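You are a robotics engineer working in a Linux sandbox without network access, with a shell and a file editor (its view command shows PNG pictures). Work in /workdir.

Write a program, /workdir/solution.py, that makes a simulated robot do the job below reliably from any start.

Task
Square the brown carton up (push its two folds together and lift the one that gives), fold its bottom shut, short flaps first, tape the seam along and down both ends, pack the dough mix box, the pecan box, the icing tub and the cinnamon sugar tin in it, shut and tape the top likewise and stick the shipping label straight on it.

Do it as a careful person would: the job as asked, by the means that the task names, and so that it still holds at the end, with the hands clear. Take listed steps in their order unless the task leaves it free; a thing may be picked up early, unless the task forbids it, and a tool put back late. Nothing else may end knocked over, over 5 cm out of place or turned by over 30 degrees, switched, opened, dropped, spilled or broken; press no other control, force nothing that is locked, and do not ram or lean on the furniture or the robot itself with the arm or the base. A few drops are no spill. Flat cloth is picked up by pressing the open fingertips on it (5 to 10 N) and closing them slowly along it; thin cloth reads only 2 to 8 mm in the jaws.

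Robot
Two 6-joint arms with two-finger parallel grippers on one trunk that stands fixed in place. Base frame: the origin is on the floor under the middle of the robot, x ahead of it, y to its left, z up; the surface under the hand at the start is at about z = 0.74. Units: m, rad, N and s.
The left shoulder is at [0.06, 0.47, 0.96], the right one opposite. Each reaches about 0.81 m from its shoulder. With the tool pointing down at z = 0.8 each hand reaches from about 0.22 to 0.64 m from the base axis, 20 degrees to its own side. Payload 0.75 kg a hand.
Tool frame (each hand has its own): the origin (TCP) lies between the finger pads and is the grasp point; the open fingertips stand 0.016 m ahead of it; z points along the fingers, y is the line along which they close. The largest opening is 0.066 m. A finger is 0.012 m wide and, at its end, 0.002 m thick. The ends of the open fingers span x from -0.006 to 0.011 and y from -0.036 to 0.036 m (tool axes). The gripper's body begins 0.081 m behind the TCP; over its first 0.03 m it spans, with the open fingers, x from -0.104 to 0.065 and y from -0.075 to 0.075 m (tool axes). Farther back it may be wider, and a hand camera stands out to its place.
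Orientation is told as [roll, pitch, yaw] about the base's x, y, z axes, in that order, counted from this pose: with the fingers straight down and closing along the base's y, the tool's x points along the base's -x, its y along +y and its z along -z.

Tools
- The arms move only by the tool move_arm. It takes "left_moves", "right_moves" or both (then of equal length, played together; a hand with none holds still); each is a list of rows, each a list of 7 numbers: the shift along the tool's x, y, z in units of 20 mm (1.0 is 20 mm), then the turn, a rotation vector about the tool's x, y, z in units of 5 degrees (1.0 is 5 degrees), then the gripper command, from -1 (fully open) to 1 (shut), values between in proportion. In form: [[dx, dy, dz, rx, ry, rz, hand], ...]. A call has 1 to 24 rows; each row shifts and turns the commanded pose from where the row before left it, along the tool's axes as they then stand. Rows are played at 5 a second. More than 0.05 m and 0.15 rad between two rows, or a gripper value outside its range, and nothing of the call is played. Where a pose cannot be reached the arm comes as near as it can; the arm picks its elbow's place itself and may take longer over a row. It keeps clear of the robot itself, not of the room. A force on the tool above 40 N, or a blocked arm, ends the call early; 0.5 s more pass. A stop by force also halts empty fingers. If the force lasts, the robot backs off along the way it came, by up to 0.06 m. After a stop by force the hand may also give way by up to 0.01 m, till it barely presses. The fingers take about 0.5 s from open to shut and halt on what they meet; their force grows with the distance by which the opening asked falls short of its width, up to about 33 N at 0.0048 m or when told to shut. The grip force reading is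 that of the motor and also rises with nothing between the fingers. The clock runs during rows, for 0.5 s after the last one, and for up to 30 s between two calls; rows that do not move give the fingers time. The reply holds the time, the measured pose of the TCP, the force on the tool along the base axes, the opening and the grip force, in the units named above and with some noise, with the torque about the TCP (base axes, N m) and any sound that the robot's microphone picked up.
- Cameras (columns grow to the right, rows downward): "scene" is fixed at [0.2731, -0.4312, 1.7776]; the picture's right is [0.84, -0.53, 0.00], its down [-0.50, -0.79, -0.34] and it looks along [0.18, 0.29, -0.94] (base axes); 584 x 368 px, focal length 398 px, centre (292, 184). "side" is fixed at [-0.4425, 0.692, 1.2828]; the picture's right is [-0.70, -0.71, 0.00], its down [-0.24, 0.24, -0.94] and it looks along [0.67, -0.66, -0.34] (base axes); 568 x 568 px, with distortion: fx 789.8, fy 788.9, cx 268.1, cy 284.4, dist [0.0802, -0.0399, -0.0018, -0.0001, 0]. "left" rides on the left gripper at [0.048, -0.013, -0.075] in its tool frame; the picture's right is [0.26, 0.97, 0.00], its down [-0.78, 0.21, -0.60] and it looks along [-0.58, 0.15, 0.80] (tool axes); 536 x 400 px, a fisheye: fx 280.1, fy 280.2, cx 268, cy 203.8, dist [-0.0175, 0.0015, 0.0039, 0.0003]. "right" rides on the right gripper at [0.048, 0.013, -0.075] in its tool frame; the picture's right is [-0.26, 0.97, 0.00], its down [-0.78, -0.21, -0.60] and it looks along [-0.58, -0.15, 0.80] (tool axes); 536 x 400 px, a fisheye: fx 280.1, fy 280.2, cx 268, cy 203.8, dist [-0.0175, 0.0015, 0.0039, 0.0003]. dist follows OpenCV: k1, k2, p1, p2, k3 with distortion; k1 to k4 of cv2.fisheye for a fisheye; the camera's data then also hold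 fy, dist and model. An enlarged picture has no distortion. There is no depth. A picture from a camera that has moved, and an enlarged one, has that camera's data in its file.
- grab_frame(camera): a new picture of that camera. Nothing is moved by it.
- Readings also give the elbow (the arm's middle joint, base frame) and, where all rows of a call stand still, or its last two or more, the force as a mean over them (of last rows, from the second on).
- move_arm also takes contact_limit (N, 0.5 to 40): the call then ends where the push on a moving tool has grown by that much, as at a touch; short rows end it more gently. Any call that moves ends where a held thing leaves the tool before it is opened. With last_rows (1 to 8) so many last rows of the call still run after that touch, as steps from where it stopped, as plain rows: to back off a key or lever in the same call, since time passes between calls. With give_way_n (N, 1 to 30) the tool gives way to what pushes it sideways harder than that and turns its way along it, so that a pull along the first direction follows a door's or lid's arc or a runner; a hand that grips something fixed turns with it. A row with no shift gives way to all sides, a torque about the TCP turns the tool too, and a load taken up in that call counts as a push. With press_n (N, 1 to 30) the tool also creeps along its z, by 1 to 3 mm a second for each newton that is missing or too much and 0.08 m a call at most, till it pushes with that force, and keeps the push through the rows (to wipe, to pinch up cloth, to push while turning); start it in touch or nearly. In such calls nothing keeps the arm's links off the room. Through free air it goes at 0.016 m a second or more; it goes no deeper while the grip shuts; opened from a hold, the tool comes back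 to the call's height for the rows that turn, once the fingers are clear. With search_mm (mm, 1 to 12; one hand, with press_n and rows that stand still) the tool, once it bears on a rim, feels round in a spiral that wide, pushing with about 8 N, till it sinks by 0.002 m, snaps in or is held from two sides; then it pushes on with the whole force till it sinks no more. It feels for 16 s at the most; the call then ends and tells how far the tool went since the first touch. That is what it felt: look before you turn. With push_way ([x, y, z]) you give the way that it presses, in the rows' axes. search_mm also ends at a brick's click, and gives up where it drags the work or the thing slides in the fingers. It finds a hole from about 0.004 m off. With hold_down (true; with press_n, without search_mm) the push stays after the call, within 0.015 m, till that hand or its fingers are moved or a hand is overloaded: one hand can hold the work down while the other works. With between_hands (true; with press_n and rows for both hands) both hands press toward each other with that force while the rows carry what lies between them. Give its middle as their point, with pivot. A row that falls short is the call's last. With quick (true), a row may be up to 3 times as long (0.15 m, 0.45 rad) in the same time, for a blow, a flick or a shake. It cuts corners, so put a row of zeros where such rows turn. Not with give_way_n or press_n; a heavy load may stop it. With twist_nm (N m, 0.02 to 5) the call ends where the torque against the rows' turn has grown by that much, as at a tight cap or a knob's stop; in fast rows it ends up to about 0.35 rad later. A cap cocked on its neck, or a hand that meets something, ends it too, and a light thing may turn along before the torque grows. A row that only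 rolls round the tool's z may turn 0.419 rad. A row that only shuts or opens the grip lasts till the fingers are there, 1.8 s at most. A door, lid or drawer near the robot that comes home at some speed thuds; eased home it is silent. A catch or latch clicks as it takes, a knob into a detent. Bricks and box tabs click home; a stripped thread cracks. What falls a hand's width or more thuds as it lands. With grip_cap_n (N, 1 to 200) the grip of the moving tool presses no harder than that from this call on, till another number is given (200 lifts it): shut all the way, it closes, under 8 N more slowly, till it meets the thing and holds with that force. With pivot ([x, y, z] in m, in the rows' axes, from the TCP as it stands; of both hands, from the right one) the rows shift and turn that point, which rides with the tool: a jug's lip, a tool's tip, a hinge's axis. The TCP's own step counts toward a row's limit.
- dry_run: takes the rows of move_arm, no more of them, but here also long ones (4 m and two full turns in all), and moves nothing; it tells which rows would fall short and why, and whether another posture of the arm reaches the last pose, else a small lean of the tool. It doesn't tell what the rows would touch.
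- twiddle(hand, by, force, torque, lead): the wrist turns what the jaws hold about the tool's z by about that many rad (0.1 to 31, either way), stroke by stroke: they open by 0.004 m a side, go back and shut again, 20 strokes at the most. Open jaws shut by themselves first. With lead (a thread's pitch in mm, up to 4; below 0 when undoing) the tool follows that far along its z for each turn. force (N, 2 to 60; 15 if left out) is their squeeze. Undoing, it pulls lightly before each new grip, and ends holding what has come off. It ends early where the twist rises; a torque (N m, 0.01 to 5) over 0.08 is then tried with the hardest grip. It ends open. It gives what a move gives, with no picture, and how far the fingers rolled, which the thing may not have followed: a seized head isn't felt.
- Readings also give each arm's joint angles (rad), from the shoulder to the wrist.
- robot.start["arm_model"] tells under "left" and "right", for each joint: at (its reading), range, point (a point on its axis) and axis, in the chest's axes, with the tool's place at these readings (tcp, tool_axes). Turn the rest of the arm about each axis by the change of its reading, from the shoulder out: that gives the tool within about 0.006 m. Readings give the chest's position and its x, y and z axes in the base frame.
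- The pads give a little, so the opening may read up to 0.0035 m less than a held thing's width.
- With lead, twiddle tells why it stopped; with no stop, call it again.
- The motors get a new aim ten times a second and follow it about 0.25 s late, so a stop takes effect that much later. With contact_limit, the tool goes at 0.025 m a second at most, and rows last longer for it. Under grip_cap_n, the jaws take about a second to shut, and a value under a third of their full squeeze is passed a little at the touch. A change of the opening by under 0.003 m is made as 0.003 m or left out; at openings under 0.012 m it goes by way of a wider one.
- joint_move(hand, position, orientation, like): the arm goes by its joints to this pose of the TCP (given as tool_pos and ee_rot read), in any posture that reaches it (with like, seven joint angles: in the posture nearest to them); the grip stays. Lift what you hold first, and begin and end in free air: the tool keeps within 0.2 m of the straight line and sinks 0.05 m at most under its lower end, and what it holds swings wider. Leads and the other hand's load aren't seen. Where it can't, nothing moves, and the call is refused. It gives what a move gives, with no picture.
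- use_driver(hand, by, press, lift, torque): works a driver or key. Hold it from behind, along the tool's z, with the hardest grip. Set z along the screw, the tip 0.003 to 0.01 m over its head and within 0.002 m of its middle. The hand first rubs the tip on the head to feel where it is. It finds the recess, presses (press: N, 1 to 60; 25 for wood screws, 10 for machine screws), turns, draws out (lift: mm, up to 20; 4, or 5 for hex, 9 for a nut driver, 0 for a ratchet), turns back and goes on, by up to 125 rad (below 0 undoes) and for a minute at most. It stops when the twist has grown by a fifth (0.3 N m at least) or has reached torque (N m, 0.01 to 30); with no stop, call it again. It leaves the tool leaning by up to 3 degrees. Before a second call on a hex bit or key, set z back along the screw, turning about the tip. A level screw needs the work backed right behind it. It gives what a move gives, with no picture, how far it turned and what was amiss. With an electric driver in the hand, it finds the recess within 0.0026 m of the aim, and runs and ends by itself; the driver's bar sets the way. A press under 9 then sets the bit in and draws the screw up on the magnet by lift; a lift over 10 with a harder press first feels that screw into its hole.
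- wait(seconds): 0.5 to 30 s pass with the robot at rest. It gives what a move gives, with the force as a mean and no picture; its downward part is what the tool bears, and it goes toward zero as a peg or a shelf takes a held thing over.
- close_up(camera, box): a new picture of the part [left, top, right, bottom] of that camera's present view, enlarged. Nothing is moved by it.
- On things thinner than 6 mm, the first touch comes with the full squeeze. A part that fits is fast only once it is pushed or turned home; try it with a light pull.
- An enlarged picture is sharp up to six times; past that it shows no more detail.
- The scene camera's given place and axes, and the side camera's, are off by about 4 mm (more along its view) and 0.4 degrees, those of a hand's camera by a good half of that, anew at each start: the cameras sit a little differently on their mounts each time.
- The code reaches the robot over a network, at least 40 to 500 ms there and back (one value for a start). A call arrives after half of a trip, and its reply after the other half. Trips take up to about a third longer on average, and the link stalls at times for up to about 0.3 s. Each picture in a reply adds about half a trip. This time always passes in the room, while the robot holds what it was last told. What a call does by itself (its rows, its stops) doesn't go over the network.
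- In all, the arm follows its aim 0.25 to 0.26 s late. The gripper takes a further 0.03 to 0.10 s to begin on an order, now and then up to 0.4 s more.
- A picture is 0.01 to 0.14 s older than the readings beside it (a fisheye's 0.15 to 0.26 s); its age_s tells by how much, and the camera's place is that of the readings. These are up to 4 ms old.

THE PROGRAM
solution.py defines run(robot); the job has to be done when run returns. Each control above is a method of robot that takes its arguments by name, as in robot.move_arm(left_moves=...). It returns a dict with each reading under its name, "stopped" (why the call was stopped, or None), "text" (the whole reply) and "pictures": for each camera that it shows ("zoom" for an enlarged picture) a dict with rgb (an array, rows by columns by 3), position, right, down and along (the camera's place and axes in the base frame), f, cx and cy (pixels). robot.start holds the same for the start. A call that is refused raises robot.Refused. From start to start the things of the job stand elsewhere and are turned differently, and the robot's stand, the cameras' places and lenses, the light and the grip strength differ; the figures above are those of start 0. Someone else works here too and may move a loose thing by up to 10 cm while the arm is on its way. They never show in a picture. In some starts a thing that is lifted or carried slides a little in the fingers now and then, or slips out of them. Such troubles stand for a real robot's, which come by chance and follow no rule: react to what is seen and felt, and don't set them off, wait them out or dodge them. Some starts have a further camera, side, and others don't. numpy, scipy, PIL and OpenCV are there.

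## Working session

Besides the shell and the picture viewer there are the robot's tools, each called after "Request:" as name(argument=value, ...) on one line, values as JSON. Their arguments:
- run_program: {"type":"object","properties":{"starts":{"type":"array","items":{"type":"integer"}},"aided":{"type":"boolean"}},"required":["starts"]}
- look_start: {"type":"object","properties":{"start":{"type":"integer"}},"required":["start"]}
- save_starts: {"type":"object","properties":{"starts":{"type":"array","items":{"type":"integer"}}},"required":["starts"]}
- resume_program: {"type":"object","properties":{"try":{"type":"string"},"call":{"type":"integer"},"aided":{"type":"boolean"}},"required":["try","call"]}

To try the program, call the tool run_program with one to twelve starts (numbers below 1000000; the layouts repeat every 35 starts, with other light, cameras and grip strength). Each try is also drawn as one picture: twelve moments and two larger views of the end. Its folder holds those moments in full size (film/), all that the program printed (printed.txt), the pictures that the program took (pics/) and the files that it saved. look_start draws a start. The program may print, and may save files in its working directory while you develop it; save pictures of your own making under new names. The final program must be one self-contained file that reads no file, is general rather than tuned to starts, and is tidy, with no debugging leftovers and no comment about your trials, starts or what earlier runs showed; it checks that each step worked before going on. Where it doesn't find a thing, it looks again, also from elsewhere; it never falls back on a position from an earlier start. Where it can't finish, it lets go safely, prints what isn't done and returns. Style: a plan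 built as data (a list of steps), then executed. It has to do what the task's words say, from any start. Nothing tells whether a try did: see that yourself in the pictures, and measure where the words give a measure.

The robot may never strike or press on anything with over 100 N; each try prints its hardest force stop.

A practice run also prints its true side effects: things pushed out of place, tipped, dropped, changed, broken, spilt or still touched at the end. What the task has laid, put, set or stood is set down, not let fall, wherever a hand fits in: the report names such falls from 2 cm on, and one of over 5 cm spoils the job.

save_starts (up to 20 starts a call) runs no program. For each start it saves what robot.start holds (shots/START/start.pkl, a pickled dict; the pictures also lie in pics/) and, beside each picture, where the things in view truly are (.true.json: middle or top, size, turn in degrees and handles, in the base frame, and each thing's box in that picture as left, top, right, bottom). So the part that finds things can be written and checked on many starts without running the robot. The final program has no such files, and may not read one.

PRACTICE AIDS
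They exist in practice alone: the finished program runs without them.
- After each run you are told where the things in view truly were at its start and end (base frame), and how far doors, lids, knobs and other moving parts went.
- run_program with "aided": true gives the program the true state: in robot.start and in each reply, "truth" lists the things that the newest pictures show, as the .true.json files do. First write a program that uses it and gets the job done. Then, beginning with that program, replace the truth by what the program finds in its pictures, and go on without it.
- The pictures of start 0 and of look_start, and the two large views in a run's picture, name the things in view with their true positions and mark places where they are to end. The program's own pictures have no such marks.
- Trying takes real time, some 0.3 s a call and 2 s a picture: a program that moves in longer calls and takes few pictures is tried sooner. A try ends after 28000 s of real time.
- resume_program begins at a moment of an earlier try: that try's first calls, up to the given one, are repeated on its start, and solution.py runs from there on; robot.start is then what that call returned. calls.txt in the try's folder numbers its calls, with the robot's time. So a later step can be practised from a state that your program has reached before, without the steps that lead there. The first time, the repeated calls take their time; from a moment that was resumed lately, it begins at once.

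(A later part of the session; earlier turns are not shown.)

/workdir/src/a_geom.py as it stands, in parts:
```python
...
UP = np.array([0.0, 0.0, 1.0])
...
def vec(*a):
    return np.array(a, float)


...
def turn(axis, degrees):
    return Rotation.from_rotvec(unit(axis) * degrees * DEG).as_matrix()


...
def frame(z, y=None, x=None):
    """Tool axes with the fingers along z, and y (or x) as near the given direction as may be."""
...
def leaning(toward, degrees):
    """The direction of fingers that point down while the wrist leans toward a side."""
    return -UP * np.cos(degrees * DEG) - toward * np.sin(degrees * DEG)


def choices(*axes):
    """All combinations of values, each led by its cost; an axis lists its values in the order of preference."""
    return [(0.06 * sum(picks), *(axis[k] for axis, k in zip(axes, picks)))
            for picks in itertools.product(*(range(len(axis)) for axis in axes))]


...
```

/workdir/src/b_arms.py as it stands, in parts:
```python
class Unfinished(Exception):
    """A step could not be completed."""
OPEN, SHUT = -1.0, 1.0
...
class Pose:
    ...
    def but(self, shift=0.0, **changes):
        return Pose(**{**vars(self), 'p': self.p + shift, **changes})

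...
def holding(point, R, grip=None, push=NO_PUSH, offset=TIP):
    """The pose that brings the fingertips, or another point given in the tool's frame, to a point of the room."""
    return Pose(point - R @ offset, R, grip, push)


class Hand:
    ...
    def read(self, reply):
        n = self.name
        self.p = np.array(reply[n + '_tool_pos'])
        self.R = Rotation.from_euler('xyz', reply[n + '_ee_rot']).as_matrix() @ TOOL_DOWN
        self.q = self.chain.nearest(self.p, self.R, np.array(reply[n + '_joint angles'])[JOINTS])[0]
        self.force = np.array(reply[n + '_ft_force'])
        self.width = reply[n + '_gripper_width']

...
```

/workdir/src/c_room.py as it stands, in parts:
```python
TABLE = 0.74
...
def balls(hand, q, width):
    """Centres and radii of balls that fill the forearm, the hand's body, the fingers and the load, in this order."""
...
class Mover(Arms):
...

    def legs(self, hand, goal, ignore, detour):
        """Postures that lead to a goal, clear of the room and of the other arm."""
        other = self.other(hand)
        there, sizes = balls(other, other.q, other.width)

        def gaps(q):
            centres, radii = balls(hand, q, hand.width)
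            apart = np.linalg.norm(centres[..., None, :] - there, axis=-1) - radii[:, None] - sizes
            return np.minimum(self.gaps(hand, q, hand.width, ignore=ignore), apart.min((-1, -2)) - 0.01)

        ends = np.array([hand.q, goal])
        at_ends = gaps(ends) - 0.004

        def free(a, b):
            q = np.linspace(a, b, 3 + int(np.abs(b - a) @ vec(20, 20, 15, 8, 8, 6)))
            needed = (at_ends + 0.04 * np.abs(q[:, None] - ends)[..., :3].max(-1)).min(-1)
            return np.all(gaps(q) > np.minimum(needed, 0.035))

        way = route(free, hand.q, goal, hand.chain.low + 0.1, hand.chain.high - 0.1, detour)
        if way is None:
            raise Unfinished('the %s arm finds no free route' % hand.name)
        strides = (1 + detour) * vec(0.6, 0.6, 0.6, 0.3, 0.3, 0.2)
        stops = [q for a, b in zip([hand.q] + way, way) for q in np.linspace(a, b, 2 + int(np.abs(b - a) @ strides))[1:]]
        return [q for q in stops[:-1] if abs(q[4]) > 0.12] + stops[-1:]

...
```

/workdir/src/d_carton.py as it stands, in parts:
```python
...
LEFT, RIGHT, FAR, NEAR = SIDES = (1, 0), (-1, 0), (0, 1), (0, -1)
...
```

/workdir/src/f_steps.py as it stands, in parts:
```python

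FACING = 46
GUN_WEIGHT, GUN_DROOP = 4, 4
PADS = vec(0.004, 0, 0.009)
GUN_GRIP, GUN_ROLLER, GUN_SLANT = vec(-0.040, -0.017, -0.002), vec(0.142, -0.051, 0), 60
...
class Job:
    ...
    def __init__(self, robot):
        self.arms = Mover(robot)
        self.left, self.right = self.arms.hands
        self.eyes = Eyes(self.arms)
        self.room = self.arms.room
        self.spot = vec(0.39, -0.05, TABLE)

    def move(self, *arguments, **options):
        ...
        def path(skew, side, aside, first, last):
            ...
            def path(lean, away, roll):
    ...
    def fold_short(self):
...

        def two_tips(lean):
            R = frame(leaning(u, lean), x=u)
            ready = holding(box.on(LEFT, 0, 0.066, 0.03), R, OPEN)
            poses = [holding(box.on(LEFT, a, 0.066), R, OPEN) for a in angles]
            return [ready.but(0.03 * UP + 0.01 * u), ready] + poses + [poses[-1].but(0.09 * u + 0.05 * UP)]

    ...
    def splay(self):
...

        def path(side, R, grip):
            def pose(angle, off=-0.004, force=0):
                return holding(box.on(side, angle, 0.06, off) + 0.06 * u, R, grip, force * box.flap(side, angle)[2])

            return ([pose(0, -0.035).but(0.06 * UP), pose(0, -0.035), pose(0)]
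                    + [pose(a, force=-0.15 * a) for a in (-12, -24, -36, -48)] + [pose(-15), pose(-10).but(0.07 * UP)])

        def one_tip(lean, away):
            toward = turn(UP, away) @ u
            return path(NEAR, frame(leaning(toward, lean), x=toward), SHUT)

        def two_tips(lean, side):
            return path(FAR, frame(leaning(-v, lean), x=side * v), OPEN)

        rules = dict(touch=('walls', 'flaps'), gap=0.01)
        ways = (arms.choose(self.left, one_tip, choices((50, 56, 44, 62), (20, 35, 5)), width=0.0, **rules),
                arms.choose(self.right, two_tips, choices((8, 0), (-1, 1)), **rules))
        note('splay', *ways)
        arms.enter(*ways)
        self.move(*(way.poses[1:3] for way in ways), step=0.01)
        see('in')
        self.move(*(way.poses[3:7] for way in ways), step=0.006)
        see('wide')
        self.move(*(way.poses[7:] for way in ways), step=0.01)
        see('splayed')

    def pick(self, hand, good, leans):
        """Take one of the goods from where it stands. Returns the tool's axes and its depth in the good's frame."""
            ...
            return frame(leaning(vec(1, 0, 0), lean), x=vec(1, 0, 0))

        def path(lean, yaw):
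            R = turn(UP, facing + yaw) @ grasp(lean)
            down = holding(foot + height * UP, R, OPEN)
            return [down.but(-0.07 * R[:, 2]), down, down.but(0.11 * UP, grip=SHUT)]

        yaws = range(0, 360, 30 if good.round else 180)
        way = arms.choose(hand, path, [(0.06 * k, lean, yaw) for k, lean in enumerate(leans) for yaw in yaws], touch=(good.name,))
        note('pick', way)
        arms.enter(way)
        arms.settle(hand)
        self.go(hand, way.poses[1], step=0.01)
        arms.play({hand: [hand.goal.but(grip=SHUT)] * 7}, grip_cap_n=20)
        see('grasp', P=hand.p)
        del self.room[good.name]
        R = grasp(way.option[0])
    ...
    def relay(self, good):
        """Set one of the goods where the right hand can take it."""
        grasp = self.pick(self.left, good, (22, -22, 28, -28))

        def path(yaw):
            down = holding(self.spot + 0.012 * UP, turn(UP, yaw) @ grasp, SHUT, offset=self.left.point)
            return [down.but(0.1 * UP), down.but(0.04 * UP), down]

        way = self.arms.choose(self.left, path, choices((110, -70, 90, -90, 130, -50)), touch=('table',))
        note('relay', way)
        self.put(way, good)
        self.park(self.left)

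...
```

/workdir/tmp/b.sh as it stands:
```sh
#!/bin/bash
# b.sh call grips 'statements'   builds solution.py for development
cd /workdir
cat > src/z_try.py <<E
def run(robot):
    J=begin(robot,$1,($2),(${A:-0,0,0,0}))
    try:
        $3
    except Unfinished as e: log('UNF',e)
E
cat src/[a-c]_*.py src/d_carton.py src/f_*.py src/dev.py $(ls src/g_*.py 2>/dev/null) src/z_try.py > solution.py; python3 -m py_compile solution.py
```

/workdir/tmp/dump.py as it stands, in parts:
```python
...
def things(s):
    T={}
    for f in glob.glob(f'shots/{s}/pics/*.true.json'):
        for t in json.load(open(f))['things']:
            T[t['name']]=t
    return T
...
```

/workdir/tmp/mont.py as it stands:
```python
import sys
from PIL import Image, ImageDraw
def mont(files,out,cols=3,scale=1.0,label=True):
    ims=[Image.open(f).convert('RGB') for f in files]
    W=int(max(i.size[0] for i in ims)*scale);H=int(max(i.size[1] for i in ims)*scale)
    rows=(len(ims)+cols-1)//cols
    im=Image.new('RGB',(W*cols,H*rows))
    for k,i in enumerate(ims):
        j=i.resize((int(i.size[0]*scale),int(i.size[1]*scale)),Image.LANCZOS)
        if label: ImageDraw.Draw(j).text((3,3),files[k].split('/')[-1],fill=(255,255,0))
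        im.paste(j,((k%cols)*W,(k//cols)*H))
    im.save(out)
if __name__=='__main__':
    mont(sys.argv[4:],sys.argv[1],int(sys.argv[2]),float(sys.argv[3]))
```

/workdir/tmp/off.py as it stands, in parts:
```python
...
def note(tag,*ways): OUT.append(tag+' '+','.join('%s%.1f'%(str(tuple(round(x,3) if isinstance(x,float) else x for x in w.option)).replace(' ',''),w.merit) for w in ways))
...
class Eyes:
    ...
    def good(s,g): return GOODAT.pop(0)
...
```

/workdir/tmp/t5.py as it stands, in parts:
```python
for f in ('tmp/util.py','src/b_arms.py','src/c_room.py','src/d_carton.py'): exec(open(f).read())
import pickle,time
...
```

View /workdir/runs/087_start24/film.png

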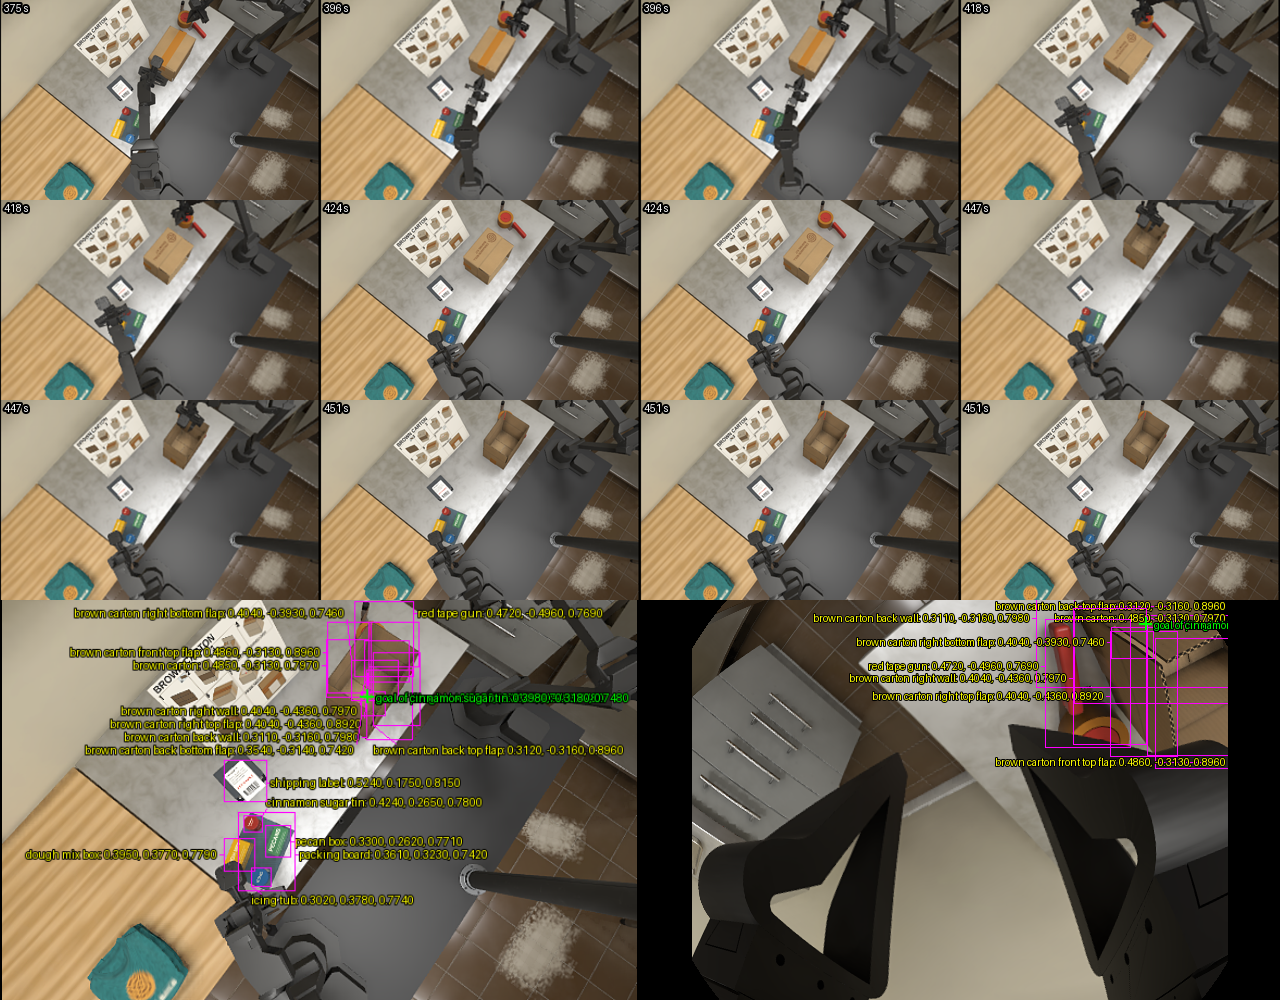

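```bash
cd /workdir; python3 tmp/mont.py tmp/a.png 3 0.8 shots/24/pics/*side.png shots/24/pics/*scene.png shots/3/pics/*scene.png shots/1/pics/*scene.png shots/11/pics/*scene.png shots/6/pics/*scene.png; cat tmp/util.py tmp/dump.py
```

```text
import sys,json,glob,os
exec(open('/workdir/src/a_geom.py').read())
from PIL import Image
np.set_printoptions(precision=4, suppress=True, linewidth=200)
def load(f):
    d=json.load(open(f.replace('.png','.json'))); d['rgb']=np.array(Image.open(f).convert('RGB')); return View(d)
def rect(v,c,yaw,z,xr,yr,res,grid=0.02):
    xs=np.arange(xr[0],xr[1],res); ys=np.arange(yr[1],yr[0],-res)
    X,Y=np.meshgrid(xs,ys); P=np.stack([X,Y,0*X],-1)@turn(UP,yaw).T+vec(c[0],c[1],z)
    uv=v.project(P).astype(np.float32)
    im=cv2.remap(v.rgb,uv[...,0],uv[...,1],cv2.INTER_CUBIC)
    if grid:
        o=im.copy()
        for g in np.arange(-1,1,grid):
            i=int(round((g-xr[0])/res)); j=int(round((yr[1]-g)/res))
            if 0<=i<im.shape[1]: o[:,i]=(0,255,255); cv2.putText(o,'%d'%round(g*1000),(i+2,12),0,0.4,(255,255,0))
            if 0<=j<im.shape[0]: o[j]=(0,255,255); cv2.putText(o,'%d'%round(g*1000),(2,j-2),0,0.4,(255,255,0))
        im=cv2.addWeighted(im,0.4,o,0.6,0)
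    return im
def last(): return sorted(glob.glob('/workdir/runs/*'))[-1]
import json,glob,pickle,sys
def things(s):
    T={}
    for f in glob.glob(f'shots/{s}/pics/*.true.json'):
        for t in json.load(open(f))['things']:
            T[t['name']]=t
    return T
if __name__=='__main__':
    for s in [1,2]:
        for k,t in things(s).items():
            t=dict(t); t.pop('box',None); print(t)
        print()
    for s in range(35):
        T=things(s)
        d=pickle.load(open(f'shots/{s}/start.pkl','rb'))
        o=f'{s} '
        for n in ['brown carton','tape gun','label feeder','packing board']:
            if n in T: o+=f"{n[:6]} {T[n]['centre']} {T[n]['yaw']} | "
        print(o, T['brown carton']['size'] if 'brown carton' in T else None, list(d['pictures'].keys()))
```

View /workdir/tmp/a.png

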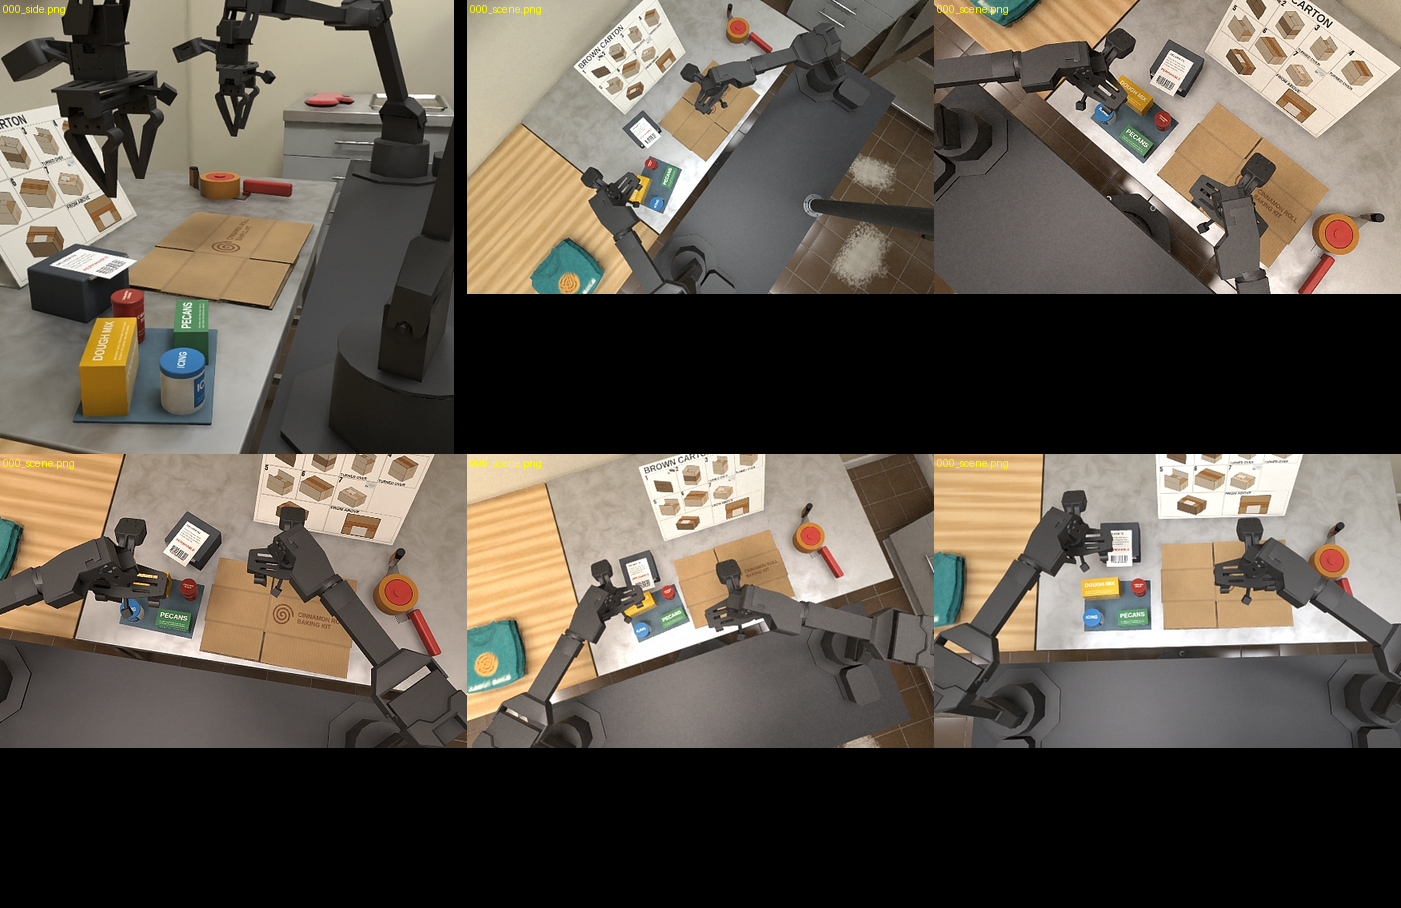

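```bash
cd /workdir && python3 - <<'E'
import re
p='src/f_steps.py'; s=open(p).read()
s=s.replace("        self.spot = vec(0.39, -0.05, TABLE)\n","")
s=s.replace("FACING = 46\n","FACING = 46\nDECK = vec(0.08, 0, 0.83)\n")
s=s.replace("holding(self.spot + 0.012 * UP","holding(DECK + 0.012 * UP")
s=s.replace("choices((110, -70, 90, -90, 130, -50)), touch=('table',))","choices((90, -90)), touch=('stand',))")
s=s.replace("return path(NEAR, frame(leaning(toward, lean), x=toward), SHUT)","return path(FAR, frame(leaning(toward, lean), x=toward), SHUT)")
s=s.replace("return path(FAR, frame(leaning(-v, lean), x=side * v), OPEN)","return path(NEAR, frame(leaning(v, lean), x=side * v), OPEN)")
s=s.replace("choices((50, 56, 44, 62), (20, 35, 5))","choices((45, 52, 38, 60), (0, 15, 30))")
s=s.replace("choices((8, 0), (-1, 1))","choices((8, 0), (1, -1))")
s=s.replace("for yaw in yaws], touch=(good.name,))","for yaw in yaws], touch=(good.name,))")
open(p,'w').write(s)
E
A=0,0,0,0 tmp/b.sh 362 'SHUT,jaw(0.04)' 'J.box=Carton((0.4,-0.18,0.851),46); J.splay(); [(J.relay(g),J.pack(g)) for g in GOODS]'
W=420 python3 tmp/off.py 'GOODAT=[x for g in [((0.53,0.0),90),((0.3,0.05),70),((0.3,0.38),0),((0.45,0.3),0)] for x in ((vec(*g[0],0.745),g[1]),(DECK,90))]; J.splay(); [(J.relay(g),J.pack(g)) for g in GOODS]' '(0,0,-25,-25)' '(0.851,)'
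```

```text
(0.4, -0.18, 0.851, 46) splay (45,0)2.0,(8,-1)1.9 
    (-28, 180) fl1 room -0.06@2 q5 66@1 jump 0.37 gap 53@1 [] q[  38   66   11 -158  -85  -51] 
    (-28, 180) fl0 room -0.06@2 q5 66@1 jump 0.37 gap 53@1 [] q[ 38  66  11  22  85 129] 
    (28, 0) fl1 room -0.14@2 q5 68@1 jump 0.29 gap 40@1 [] q[  38   66   11 -158  -85  130] 
    (28, 0) fl0 room -0.14@2 q5 68@1 jump 0.29 gap 40@1 [] q[ 38  66  11  22  85 -50] UNF the left hand has no fre | apart -14 splay 0.1s
(0.37, -0.15, 0.851, 38) splay (45,15)1.9,(8,-1)1.9 
    (-28, 180) fl1 room -0.06@2 q5 66@1 jump 0.37 gap 53@1 [] q[  38   66   11 -158  -85  -51] 
    (-28, 180) fl0 room -0.06@2 q5 66@1 jump 0.37 gap 53@1 [] q[ 38  66  11  22  85 129] 
    (28, 0) fl1 room -0.14@2 q5 68@1 jump 0.29 gap 40@1 [] q[  38   66   11 -158  -85  130] 
    (28, 0) fl0 room -0.14@2 q5 68@1 jump 0.29 gap 40@1 [] q[ 38  66  11  22  85 -50] UNF the left hand has no fr | apart -15 splay 0.1s
(0.37, -0.21, 0.851, 54) splay (45,0)2.0,(8,-1)1.9 
    (-28, 180) fl1 room -0.06@2 q5 66@1 jump 0.37 gap 53@1 [] q[  38   66   11 -158  -85  -51] 
    (-28, 180) fl0 room -0.06@2 q5 66@1 jump 0.37 gap 53@1 [] q[ 38  66  11  22  85 129] 
    (28, 0) fl1 room -0.14@2 q5 68@1 jump 0.29 gap 40@1 [] q[  38   66   11 -158  -85  130] 
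    (28, 0) fl0 room -0.14@2 q5 68@1 jump 0.29 gap 40@1 [] q[ 38  66  11  22  85 -50] UNF the left hand has no fre | apart -14 splay 0.1s
(0.46, -0.15, 0.851, 54) splay (45,0)2.0,(8,-1)1.9 
    (-28, 180) fl1 room -0.06@2 q5 66@1 jump 0.37 gap 15@2 [] q[  38   66   11 -158  -85  -51] 
    (-28, 180) fl0 room -0.06@2 q5 66@1 jump 0.37 gap 15@2 [] q[ 38  66  11  22  85 129] 
    (28, 0) fl1 room -0.14@2 q5 68@1 jump 0.29 gap 9@1 [] q[  38   66   11 -158  -85  130] 
    (28, 0) fl0 room -0.14@2 q5 68@1 jump 0.29 gap 9@1 [] q[ 38  66  11  22  85 -50] UNF the left hand has no free  | apart -14 splay 0.1s
(0.46, -0.21, 0.851, 38) splay (52,0)1.9,(8,-1)1.9 
    (-28, 180) fl1 room -0.06@2 q5 66@1 jump 0.37 gap 40@2 [] q[  38   66   11 -158  -85  -51] 
    (-28, 180) fl0 room -0.06@2 q5 66@1 jump 0.37 gap 40@2 [] q[ 38  66  11  22  85 129] 
    (28, 0) fl1 room -0.14@2 q5 68@1 jump 0.29 gap 28@1 [] q[  38   66   11 -158  -85  130] 
    (28, 0) fl0 room -0.14@2 q5 68@1 jump 0.29 gap 28@1 [] q[ 38  66  11  22  85 -50] UNF the left hand has no fre | apart -5 splay 0.1s
(0.45, -0.2, 0.851, 52) splay (45,0)2.0,(8,-1)1.9 
    (-28, 180) fl1 room -0.06@2 q5 66@1 jump 0.37 gap 53@1 [] q[  38   66   11 -158  -85  -51] 
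    (-28, 180) fl0 room -0.06@2 q5 66@1 jump 0.37 gap 53@1 [] q[ 38  66  11  22  85 129] 
    (28, 0) fl1 room -0.14@2 q5 68@1 jump 0.29 gap 40@1 [] q[  38   66   11 -158  -85  130] 
    (28, 0) fl0 room -0.14@2 q5 68@1 jump 0.29 gap 40@1 [] q[ 38  66  11  22  85 -50] UNF the left hand has no fre | apart -14 splay 0.1s
```

```bash
cd /workdir && python3 - <<'E'
import sys,pickle; sys.path.insert(0,'tmp')
from dump import things
import numpy as np
L={}
for s in range(35):
    T=things(s); L[s]=T
    o='%2d '%s
    for n in ['brown carton','dough mix box','pecan box','icing tub','cinnamon sugar tin','shipping label','red tape gun']:
        if n in T: o+='%s %3.0f,%4.0f/%4.0f | '%(n[:3],*np.array(T[n]['centre'][:2])*1000,T[n]['yaw'])
        else: o+=n[:3]+'      ?        | '
    print(o)
pickle.dump(L,open('tmp/layouts.pkl','wb'))
E
```

```text
 0 bro 460,-235/ -90 | dou 326,  91/  71 | pec 447, 145/  71 | ici 400,  34/  68 | cin 369, 198/  68 | shi 564,  10/ -90 | red      ?        | 
 1 bro 374,-141/ -92 | dou 400, 148/ -90 | pec 303,  58/ -90 | ici 311, 178/ -93 | cin 393,  33/ -93 | shi 515,  62/-115 | red      ?        | 
 2 bro 460,-185/ -90 | dou 332,  44/ 105 | pec 402, 156/ 105 | ici 425,  39/ 102 | cin 308, 157/ 102 | shi 564,  60/ -90 | red      ?        | 
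 3 bro 457, -83/ -89 | dou 440, 229/ -87 | pec 348, 135/ -87 | ici 350, 255/ -90 | cin 440, 114/ -90 | shi 556, 182/ -80 | red      ?        | 
 4 bro 435, -12/ -91 | dou 462, 276/ -95 | pec 358, 195/ -95 | ici 376, 313/ -98 | cin 446, 162/ -98 | shi 577, 268/ -74 | red      ?        | 
 5 bro 501,-125/-102 | dou 433, 224/ -92 | pec 334, 137/ -92 | ici 346, 256/ -95 | cin 423, 109/ -95 | shi 571, 173/-115 | red      ?        | 
 6 bro 410, -35/ -90 | dou 396, 268/ -87 | pec 304, 173/ -87 | ici 306, 293/ -90 | cin 396, 153/ -90 | shi 514, 210/ -90 | red      ?        | 
 7 bro 516,-155/-101 | dou 317, 114/  82 | pec 426, 189/  82 | ici 400,  71/  79 | cin 339, 226/  79 | shi 553, 182/ -98 | red      ?        | 
 8 bro 467,-194/-104 | dou 404, 221/ -79 | pec 325, 114/ -79 | ici 311, 234/ -82 | cin 419, 107/ -82 | shi 596,  75/ -56 | red      ?        | 
 9 bro 472,-148/ -85 | dou 489, 261/ -78 | pec 412, 154/ -78 | ici 396, 273/ -81 | cin 506, 148/ -81 | shi 622, 170/ -59 | red      ?        | 
10 bro      ?        | dou 293,  89/  82 | pec 402, 164/  82 | ici 376,  47/  79 | cin 315, 201/  79 | shi 545,  36/ -91 | red      ?        | 
11 bro 410,-135/ -90 | dou 417, 149/ -82 | pec 333,  46/ -82 | ici 326, 166/ -85 | cin 427,  34/ -85 | shi 514, 110/ -90 | red      ?        | 
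12 bro 453,-168/-105 | dou 394, 144/ -91 | pec 296,  55/ -91 | ici 306, 175/ -94 | cin 386,  29/ -94 | shi 510, 106/ -75 | red      ?        | 
13 bro 442,-150/ -77 | dou 390, 265/   5 | pec 489, 177/   5 | ici 369, 174/   2 | cin 505, 270/   2 | shi 599, 118/ -87 | red      ?        | 
14 bro 376,-228/ -73 | dou 427, 166/ -84 | pec 340,  67/ -84 | ici 336, 187/ -87 | cin 433,  52/ -87 | shi 521,  68/ -97 | red      ?        | 
15 bro 410,-185/ -90 | dou 396, 118/ -87 | pec 304,  23/ -87 | ici 306, 143/ -90 | cin 396,   3/ -90 | shi 514,  60/ -90 | red      ?        | 
16 bro 431, -74/ -81 | dou 353, 255/  83 | pec 460, 332/  83 | ici 437, 214/  80 | cin 373, 368/  80 | shi 603, 167/ -82 | red      ?        | 
17 bro 460, -85/ -90 | dou 339, 175/ 102 | pec 415, 284/ 102 | ici 432, 165/  99 | cin 321, 289/  99 | shi 564, 160/ -90 | red      ?        | 
18 bro 449,-265/ -95 | dou 433,  41/-176 | pec 336, 131/-176 | ici 456, 131/-179 | cin 318,  39/-179 | shi 575,   2/-116 | red      ?        | 
19 bro      ?        | dou 367, 116/  95 | pec 456, 214/  95 | ici 458,  94/  92 | cin 364, 231/  92 | shi 641, 115/-105 | red      ?        | 
20 bro 431,-182/ -85 | dou 318,  87/  79 | pec 431, 157/  79 | ici 400,  41/  76 | cin 347, 198/  76 | shi 555,  49/ -99 | red      ?        | 
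21 bro 373, -60/ -79 | dou 326, 194/ 116 | pec 374, 318/ 116 | ici 419, 206/ 113 | cin 282, 300/ 113 | shi 520, 240/ -85 | red      ?        | 
22 bro 421,-211/ -68 | dou 326, 149/  75 | pec 443, 211/  75 | ici 404,  98/  72 | cin 362, 259/  72 | shi 582,  85/-124 | red      ?        | 
23 bro      ?        | dou 321, 147/ 115 | pec 371, 269/ 115 | ici 414, 157/ 112 | cin 278, 254/ 112 | shi 549, 126/-106 | red      ?        | 
24 bro 382, -10/ -92 | dou 395, 377/ -72 | pec 330, 262/ -72 | ici 302, 378/ -75 | cin 424, 265/ -75 | shi 524, 175/ -99 | red      ?        | 
25 bro 404,-153/-103 | dou 403, 189/ -81 | pec 321,  86/ -81 | ici 311, 205/ -84 | cin 415,  75/ -84 | shi 518,  93/ -80 | red      ?        | 
26 bro 466,-108/ -98 | dou 393, 233/ -78 | pec 317, 125/ -78 | ici 300, 244/ -81 | cin 411, 120/ -81 | shi 512, 206/ -90 | red      ?        | 
27 bro 510, -35/ -90 | dou 503, 298/ -90 | pec 406, 209/ -90 | ici 415, 328/ -93 | cin 497, 183/ -93 | shi 614, 210/ -90 | red      ?        | 
28 bro 431,-168/-100 | dou 437, 190/-101 | pec 325, 120/-101 | ici 356, 236/-104 | cin 409,  79/-104 | shi 533, 118/ -90 | red      ?        | 
29 bro 473,-179/ -96 | dou 342, 120/  92 | pec 436, 214/  92 | ici 432,  94/  89 | cin 344, 235/  89 | shi 545, 118/ -65 | red      ?        | 
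30 bro      ?        | dou 530, 149/ -88 | pec 436,  56/ -88 | ici 441, 176/ -91 | cin 528,  34/ -91 | shi 645,  80/ -95 | red      ?        | 
31 bro 495,-218/ -68 | dou 374,  91/ 109 | pec 436, 208/ 109 | ici 468,  92/ 106 | cin 342, 201/ 106 | shi 581,  23/ -86 | red      ?        | 
32 bro 357,-199/ -85 | dou 293, 120/  88 | pec 393, 207/  88 | ici 380,  87/  85 | cin 303, 235/  85 | shi 559,  24/ -81 | red      ?        | 
33 bro      ?        | dou 347, 237/  13 | pec 456, 163/  13 | ici 338, 144/  10 | cin 460, 257/  10 | shi 564, 110/ -90 | red      ?        | 
34 bro 460,-224/ -85 | dou 345, 136/   6 | pec 444,  49/   6 | ici 324,  45/   3 | cin 459, 141/   3 | shi 579, 113/-114 | red      ?        | 
```

```bash
cd /workdir && python3 - <<'E'
p='src/f_steps.py'; s=open(p).read()
s=s.replace("def path(side, R, grip):","def path(side, along, R, grip):").replace("+ 0.06 * u, R, grip, force","+ along * u, R, grip, force")
s=s.replace("path(FAR, frame(leaning(toward","path(FAR, 0.06, frame(leaning(toward").replace("path(NEAR, frame(leaning(v, lean), x=side * v), OPEN)","path(NEAR, 0.04, frame(leaning(v, lean), x=v), OPEN)")
s=s.replace("def two_tips(lean, side):\n            return path(NEAR","def two_tips(lean):\n            return path(NEAR").replace("choices((8, 0), (1, -1))","choices((8, 0))")
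s=s.replace("self.pick(self.left, good, (22, -22, 28, -28))","self.pick(self.left, good, (15, -15, 25, -25, 35, -35, 45, -45))")
s=s.replace("down.but(0.11 * UP, grip=SHUT)]","down.but(0.09 * UP, grip=SHUT)]")
open(p,'w').write(s)
E
A=0,0,0,0 tmp/b.sh 362 'SHUT,jaw(0.04)' 'J.box=Carton((0.4,-0.18,0.851),46); J.splay(); [(J.relay(g),J.pack(g)) for g in GOODS]'
W=200 python3 tmp/off.py 'J.splay()' '(0,0,0,0)' '(0.851,)'
C='[(0.42,-0.19,50)]' W=20000 python3 tmp/off.py '
LY=pickle.load(open("layouts.pkl","rb"))
for s in (0,13,15,18,24,30,31,34):
    OUT.append("\n%d"%s)
    GOODAT=[x for g in GOODS for x in ((vec(*LY[s][g.name]["centre"][:2],0.745),LY[s][g.name]["yaw"]),(DECK,90))]
    try: [(J.relay(g),J.pack(g)) for g in GOODS]
    except Unfinished as e: OUT.append("UNF")
' '(0,0,-25,-25)' '(0.851,)' | cut -c1-330
```

```text
(0.4, -0.18, 0.851, 46) 
    (0,) fl0 room -0.08@1 q5 60@6 jump 0.24 gap 39@6 [] q[ 46  10 103   0  67 180] 
    (8,) fl0 room -0.08@1 q5 69@6 jump 0.23 gap 34@6 [] q[ 46  16  95   0  77 180] 
    (8,) fl1 room -0.09@0 q5 69 | apart 9000  0.0s
(0.37, -0.15, 0.851, 38) splay (45,15)1.9,(0,)1.4 | apart -6 splay 0.1s
(0.37, -0.21, 0.851, 54) splay (45,0)2.0,(0,)0.9 | apart 10 splay 0.1s
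(0.46, -0.15, 0.851, 54) splay (45,0)2.0,(0,)1.2 | apart 10 splay 0.1s
(0.46, -0.21, 0.851, 38) 
    (0,) fl0 room -0.08@0 q5 61@6 jump 0.23 gap 39@6 [] q[ 38  13  87   0  80 180] 
    (8,) fl0 room -0.08@1 q5 70@6 jump 0.23 gap 34@6 [] q[ 38  21  87   0  80 180] 
    (8,) fl1 room -0.09@0 q5 70 | apart 9000  0.0s
(0.45, -0.2, 0.851, 52) splay (45,0)2.0,(0,)1.3 | apart 10 splay 0.1s
(0.42, -0.19, 0.851, 50) 
0 pick (15,0)2.0 relay (90,)2.0 pick (-12,180)2.0 pack (12,)2.0 pick (15,0)2.0 relay (90,)2.0 pick (-12,180)2.0 pack (12,)2.0 pick (-15,210)1.9 relay (90,)1.9 pick (-12,90)2.0 pack (12,)2.0 pick (15,60)2.0 relay (90,)2.0 pick (-12,90)2.0 pack (12,)1.9 
13 pick (15,180)2.0 relay (90,)2.0 pick (-12,180)2.0 pack (12,)2.0 pick (15,180)2.0 relay (90,)2.0 pick (-12,180)2.0 pack (12,)2.0 pick (15,120)2.0 relay (90,)2.0 pick (-12,90)2.0 pack (12,)2.0 pick (15,150)2.0 relay (90,)2.0 pick (-12,90)2.0 pack (12,)1.9 
15 pick (15,180)2.0 relay (90,)2.0 pick (-12,180)2.0 pack (12,)2.0 pick (15,180)2.0 relay (90,)2.0 pick (-12,180)2.0 pack (12,)2.0 pick (15,210)2.0 relay (90,)2.0 pick (-12,90)2.0 pack (12,)2.0 pick (-35,0)1.7 
    (-90,) fl0 room 0.00@0 q5 18@2 jump 0.20 gap 92@2 [] q[ 87   0 108   3  37 175] 
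    (-90,) fl1 room -0.03@0 q5 18@2 jump 0.20 gap 92@2 [] q[  87    0  108 -177  -37   -5] 
    (90,) fl0 room -0.40@0 q5 135@2 jump 0.09 gap 92@2 [] q[ 88  60  11  -2 144  -3] 
    (90,) fl1 room -0.68@0 q5 135@2 jump 0.09 gap 92@2 [] q[  88   60   11  178 -144  177] UNF 
18 pick (45,0)0.8 
    (90,) fl1 room 0.03@0 q5 4@2 jump 0.52 gap 80@2 [] q[  86   -3  116 -173  -23  171] 
    (90,) fl0 room 0.93@2 q5 4@2 jump 0.52 gap 80@2 [] q[ 86   8 125  43   4 -45] 
    (-90,) fl0 room -0.63@0 q5 143@2 jump 0.09 gap 78@2 [] q[ 88  62  11  -3 152 176] 
    (-90,) fl1 room -0.82@0 q5 143@2 jump 0.09 gap 78@2 [] q[  88   62   11  177 -152   -4] UNF 
24 pick (45,0)0.8 
    (90,) fl1 room 0.03@0 q5 4@2 jump 0.52 gap 80@2 [] q[  86   -3  116 -173  -23  171] 
    (90,) fl0 room 0.93@2 q5 4@2 jump 0.52 gap 80@2 [] q[ 86   8 125  43   4 -45] 
    (-90,) fl0 room -0.63@0 q5 143@2 jump 0.09 gap 78@2 [] q[ 88  62  11  -3 152 176] 
    (-90,) fl1 room -0.82@0 q5 143@2 jump 0.09 gap 78@2 [] q[  88   62   11  177 -152   -4] UNF 
30 pick (45,180)0.7 
    (90,) fl1 room 0.03@0 q5 4@2 jump 0.52 gap 80@2 [] q[  86   -3  116 -173  -23  171] 
    (90,) fl0 room 0.93@2 q5 4@2 jump 0.52 gap 80@2 [] q[ 86   8 125  43   4 -45] 
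    (-90,) fl0 room -0.63@0 q5 143@2 jump 0.09 gap 78@2 [] q[ 88  62  11  -3 152 176] 
    (-90,) fl1 room -0.82@0 q5 143@2 jump 0.09 gap 78@2 [] q[  88   62   11  177 -152   -4] UNF 
31 pick (45,0)0.6 
    (90,) fl1 room 0.03@0 q5 4@2 jump 0.52 gap 80@2 [] q[  86   -3  116 -173  -23  171] 
    (90,) fl0 room 0.93@2 q5 4@2 jump 0.52 gap 80@2 [] q[ 86   8 125  43   4 -45] 
    (-90,) fl0 room -0.63@0 q5 143@2 jump 0.09 gap 78@2 [] q[ 88  62  11  -3 152 176] 
    (-90,) fl1 room -0.82@0 q5 143@2 jump 0.09 gap 78@2 [] q[  88   62   11  177 -152   -4] UNF 
34 pick (45,180)0.7 
    (90,) fl1 room 0.03@0 q5 4@2 jump 0.52 gap 80@2 [] q[  86   -3  116 -173  -23  171] 
    (90,) fl0 room 0.93@2 q5 4@2 jump 0.52 gap 80@2 [] q[ 86   8 125  43   4 -45] 
    (-90,) fl0 room -0.63@0 q5 143@2 jump 0.09 gap 78@2 [] q[ 88  62  11  -3 152 176] 
    (-90,) fl1 room -0.82@0 q5 143@2 jump 0.09 gap 78@2 [] q[  88   62   11  177 -152   -4] UNF | apart 13 pick 1.8s
```

```bash
cd /workdir && python3 - <<'E'
p='src/c_room.py'; s=open(p).read()
s=s.replace('''    def legs(self, hand, goal''','''    def pair(self, lefts, rights):
        """The best two ways that the hands can go side by side."""
        def merit(ways):
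            (a, ra), (b, rb) = (balls(way.hand, way.q, 0.033 * (1 - way.poses[1].grip)) for way in ways)
            apart = (np.linalg.norm(a[:, :, None] - b[:, None], axis=-1) - ra[:, None] - rb).min()
            return ways[0].merit + ways[1].merit + min(apart / 0.015, 2) if apart > 0 else -np.inf

        best = max(itertools.product(lefts[:8], rights[:8]), key=merit, default=None)
        if best is None or merit(best) == -np.inf:
            raise Unfinished('the hands have no free way side by side')
        return best

    def legs(self, hand, goal''')
open(p,'w').write(s)
p='src/f_steps.py'; s=open(p).read()
a=s.index("        def one_tip(lean, away):\n            toward = turn(UP, away) @ u"); b=s.index("        note('splay'")
s=s[:a]+'''        def one_tip(lean, away, side):
            toward = turn(UP, away) @ u
            return path(FAR, 0.06, frame(leaning(toward, lean), x=side * toward), SHUT)

        def two_tips(side, skew):
            return path(NEAR, 0.04, frame(-UP, x=turn(UP, skew) @ v * side), OPEN)

        rules = dict(touch=('walls', 'flaps'), gap=0.01)
        ways = arms.pair(arms.ways(self.left, one_tip, choices((45, 52, 60), (0, 15, 30), (1, -1)), width=0.0, **rules),
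                         arms.ways(self.right, two_tips, choices((1, -1), (0, -15, 15)), **rules))
'''+s[b:]
s=s.replace("choices((90, -90)), touch=('stand',))","[(0, yaw) for yaw in range(0, 360, 30)], touch=('stand',))")
open(p,'w').write(s)
E
A=0,0,0,0 tmp/b.sh 362 'SHUT,jaw(0.04)' 'J.box=Carton((0.4,-0.18,0.851),46); J.splay(); [(J.relay(g),J.pack(g)) for g in GOODS]'
W=200 python3 tmp/off.py 'J.splay()' '(0,0,0,0)' '(0.851,)'
C='[(0.42,-0.21,50)]' W=20000 python3 tmp/off.py '
LY=pickle.load(open("layouts.pkl","rb"))
for s in (0,13,15,18,24,30,31,34):
    OUT.append("\n%d"%s)
    GOODAT=[x for g in GOODS for x in ((vec(*LY[s][g.name]["centre"][:2],0.745),LY[s][g.name]["yaw"]),(DECK,90))]
    try: [(J.relay(g),J.pack(g)) for g in GOODS]
    except Unfinished as e: OUT.append("UNF")
' '(0,0,-25,-25)' '(0.851,)' | sed 's/pack (12,)[12].[09]//g; s/pick (-12,[0-9]*)2.0//g' | cut -c1-230
```

```text
(0.4, -0.18, 0.851, 46) splay (45,0,-1)1.8,(1,15)1.4 | apart 27 splay 0.1s
(0.37, -0.15, 0.851, 38) splay (45,15,-1)1.8,(-1,15)1.8 | apart 4 splay 0.1s
(0.37, -0.21, 0.851, 54) splay (52,0,1)1.9,(1,15)1.8 | apart 30 splay 0.1s
(0.46, -0.15, 0.851, 54) splay (45,0,-1)1.9,(1,15)1.8 | apart 27 splay 0.1s
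(0.46, -0.21, 0.851, 38) splay (52,0,1)1.9,(1,15)1.4 | apart 30 splay 0.1s
(0.45, -0.2, 0.851, 52) splay (52,0,1)1.8,(1,15)1.8 | apart 30 splay 0.1s
(0.42, -0.21, 0.851, 50) 
0 pick (15,0)2.0 relay (0,)2.0   pick (15,0)2.0 relay (0,)2.0   pick (15,90)2.0 relay (120,)2.0   pick (15,60)2.0 relay (60,)2.0   
13 pick (15,180)2.0 relay (90,)2.0   pick (15,180)2.0 relay (90,)2.0   pick (15,120)2.0 relay (60,)2.0   pick (15,150)2.0 relay (60,)2.0   
15 pick (15,180)2.0 relay (30,)2.0   pick (15,180)2.0 relay (60,)2.0   pick (15,210)2.0 relay (60,)2.0   pick (-15,60)1.9 relay (300,)2.0   
18 pick (45,0)1.5 relay (120,)2.0   pick (15,0)2.0 relay (150,)2.0   pick (15,330)2.0 relay (90,)2.0   pick (15,300)2.0 relay (90,)2.0   
24 pick (15,180)2.0 relay (0,)2.0   pick (15,180)2.0 relay (30,)2.0   pick (15,180)2.0 relay (0,)2.0   pick (15,240)2.0 relay (90,)2.0   
30 pick (15,180)2.0 relay (0,)2.0   pick (15,180)2.0 relay (30,)2.0   pick (15,240)2.0 relay (60,)2.0   pick (25,240)1.9 relay (90,)2.0   
31 pick (15,0)2.0 relay (60,)2.0   pick (15,0)2.0 relay (30,)2.0   pick (15,30)2.0 relay (60,)2.0   pick (15,30)2.0 relay (60,)2.0   
34 pick (15,180)2.0 relay (120,)2.0   pick (-15,0)1.8 relay (300,)2.0   pick (15,120)2.0 relay (90,)2.0   pick (15,150)2.0 relay (90,)2.0   | apart 13 pick 4.5s
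```

Request:
resume_program(try="086_start24", call=361, aided=true)

```text
refused: call: 1 to 360 in that try
```

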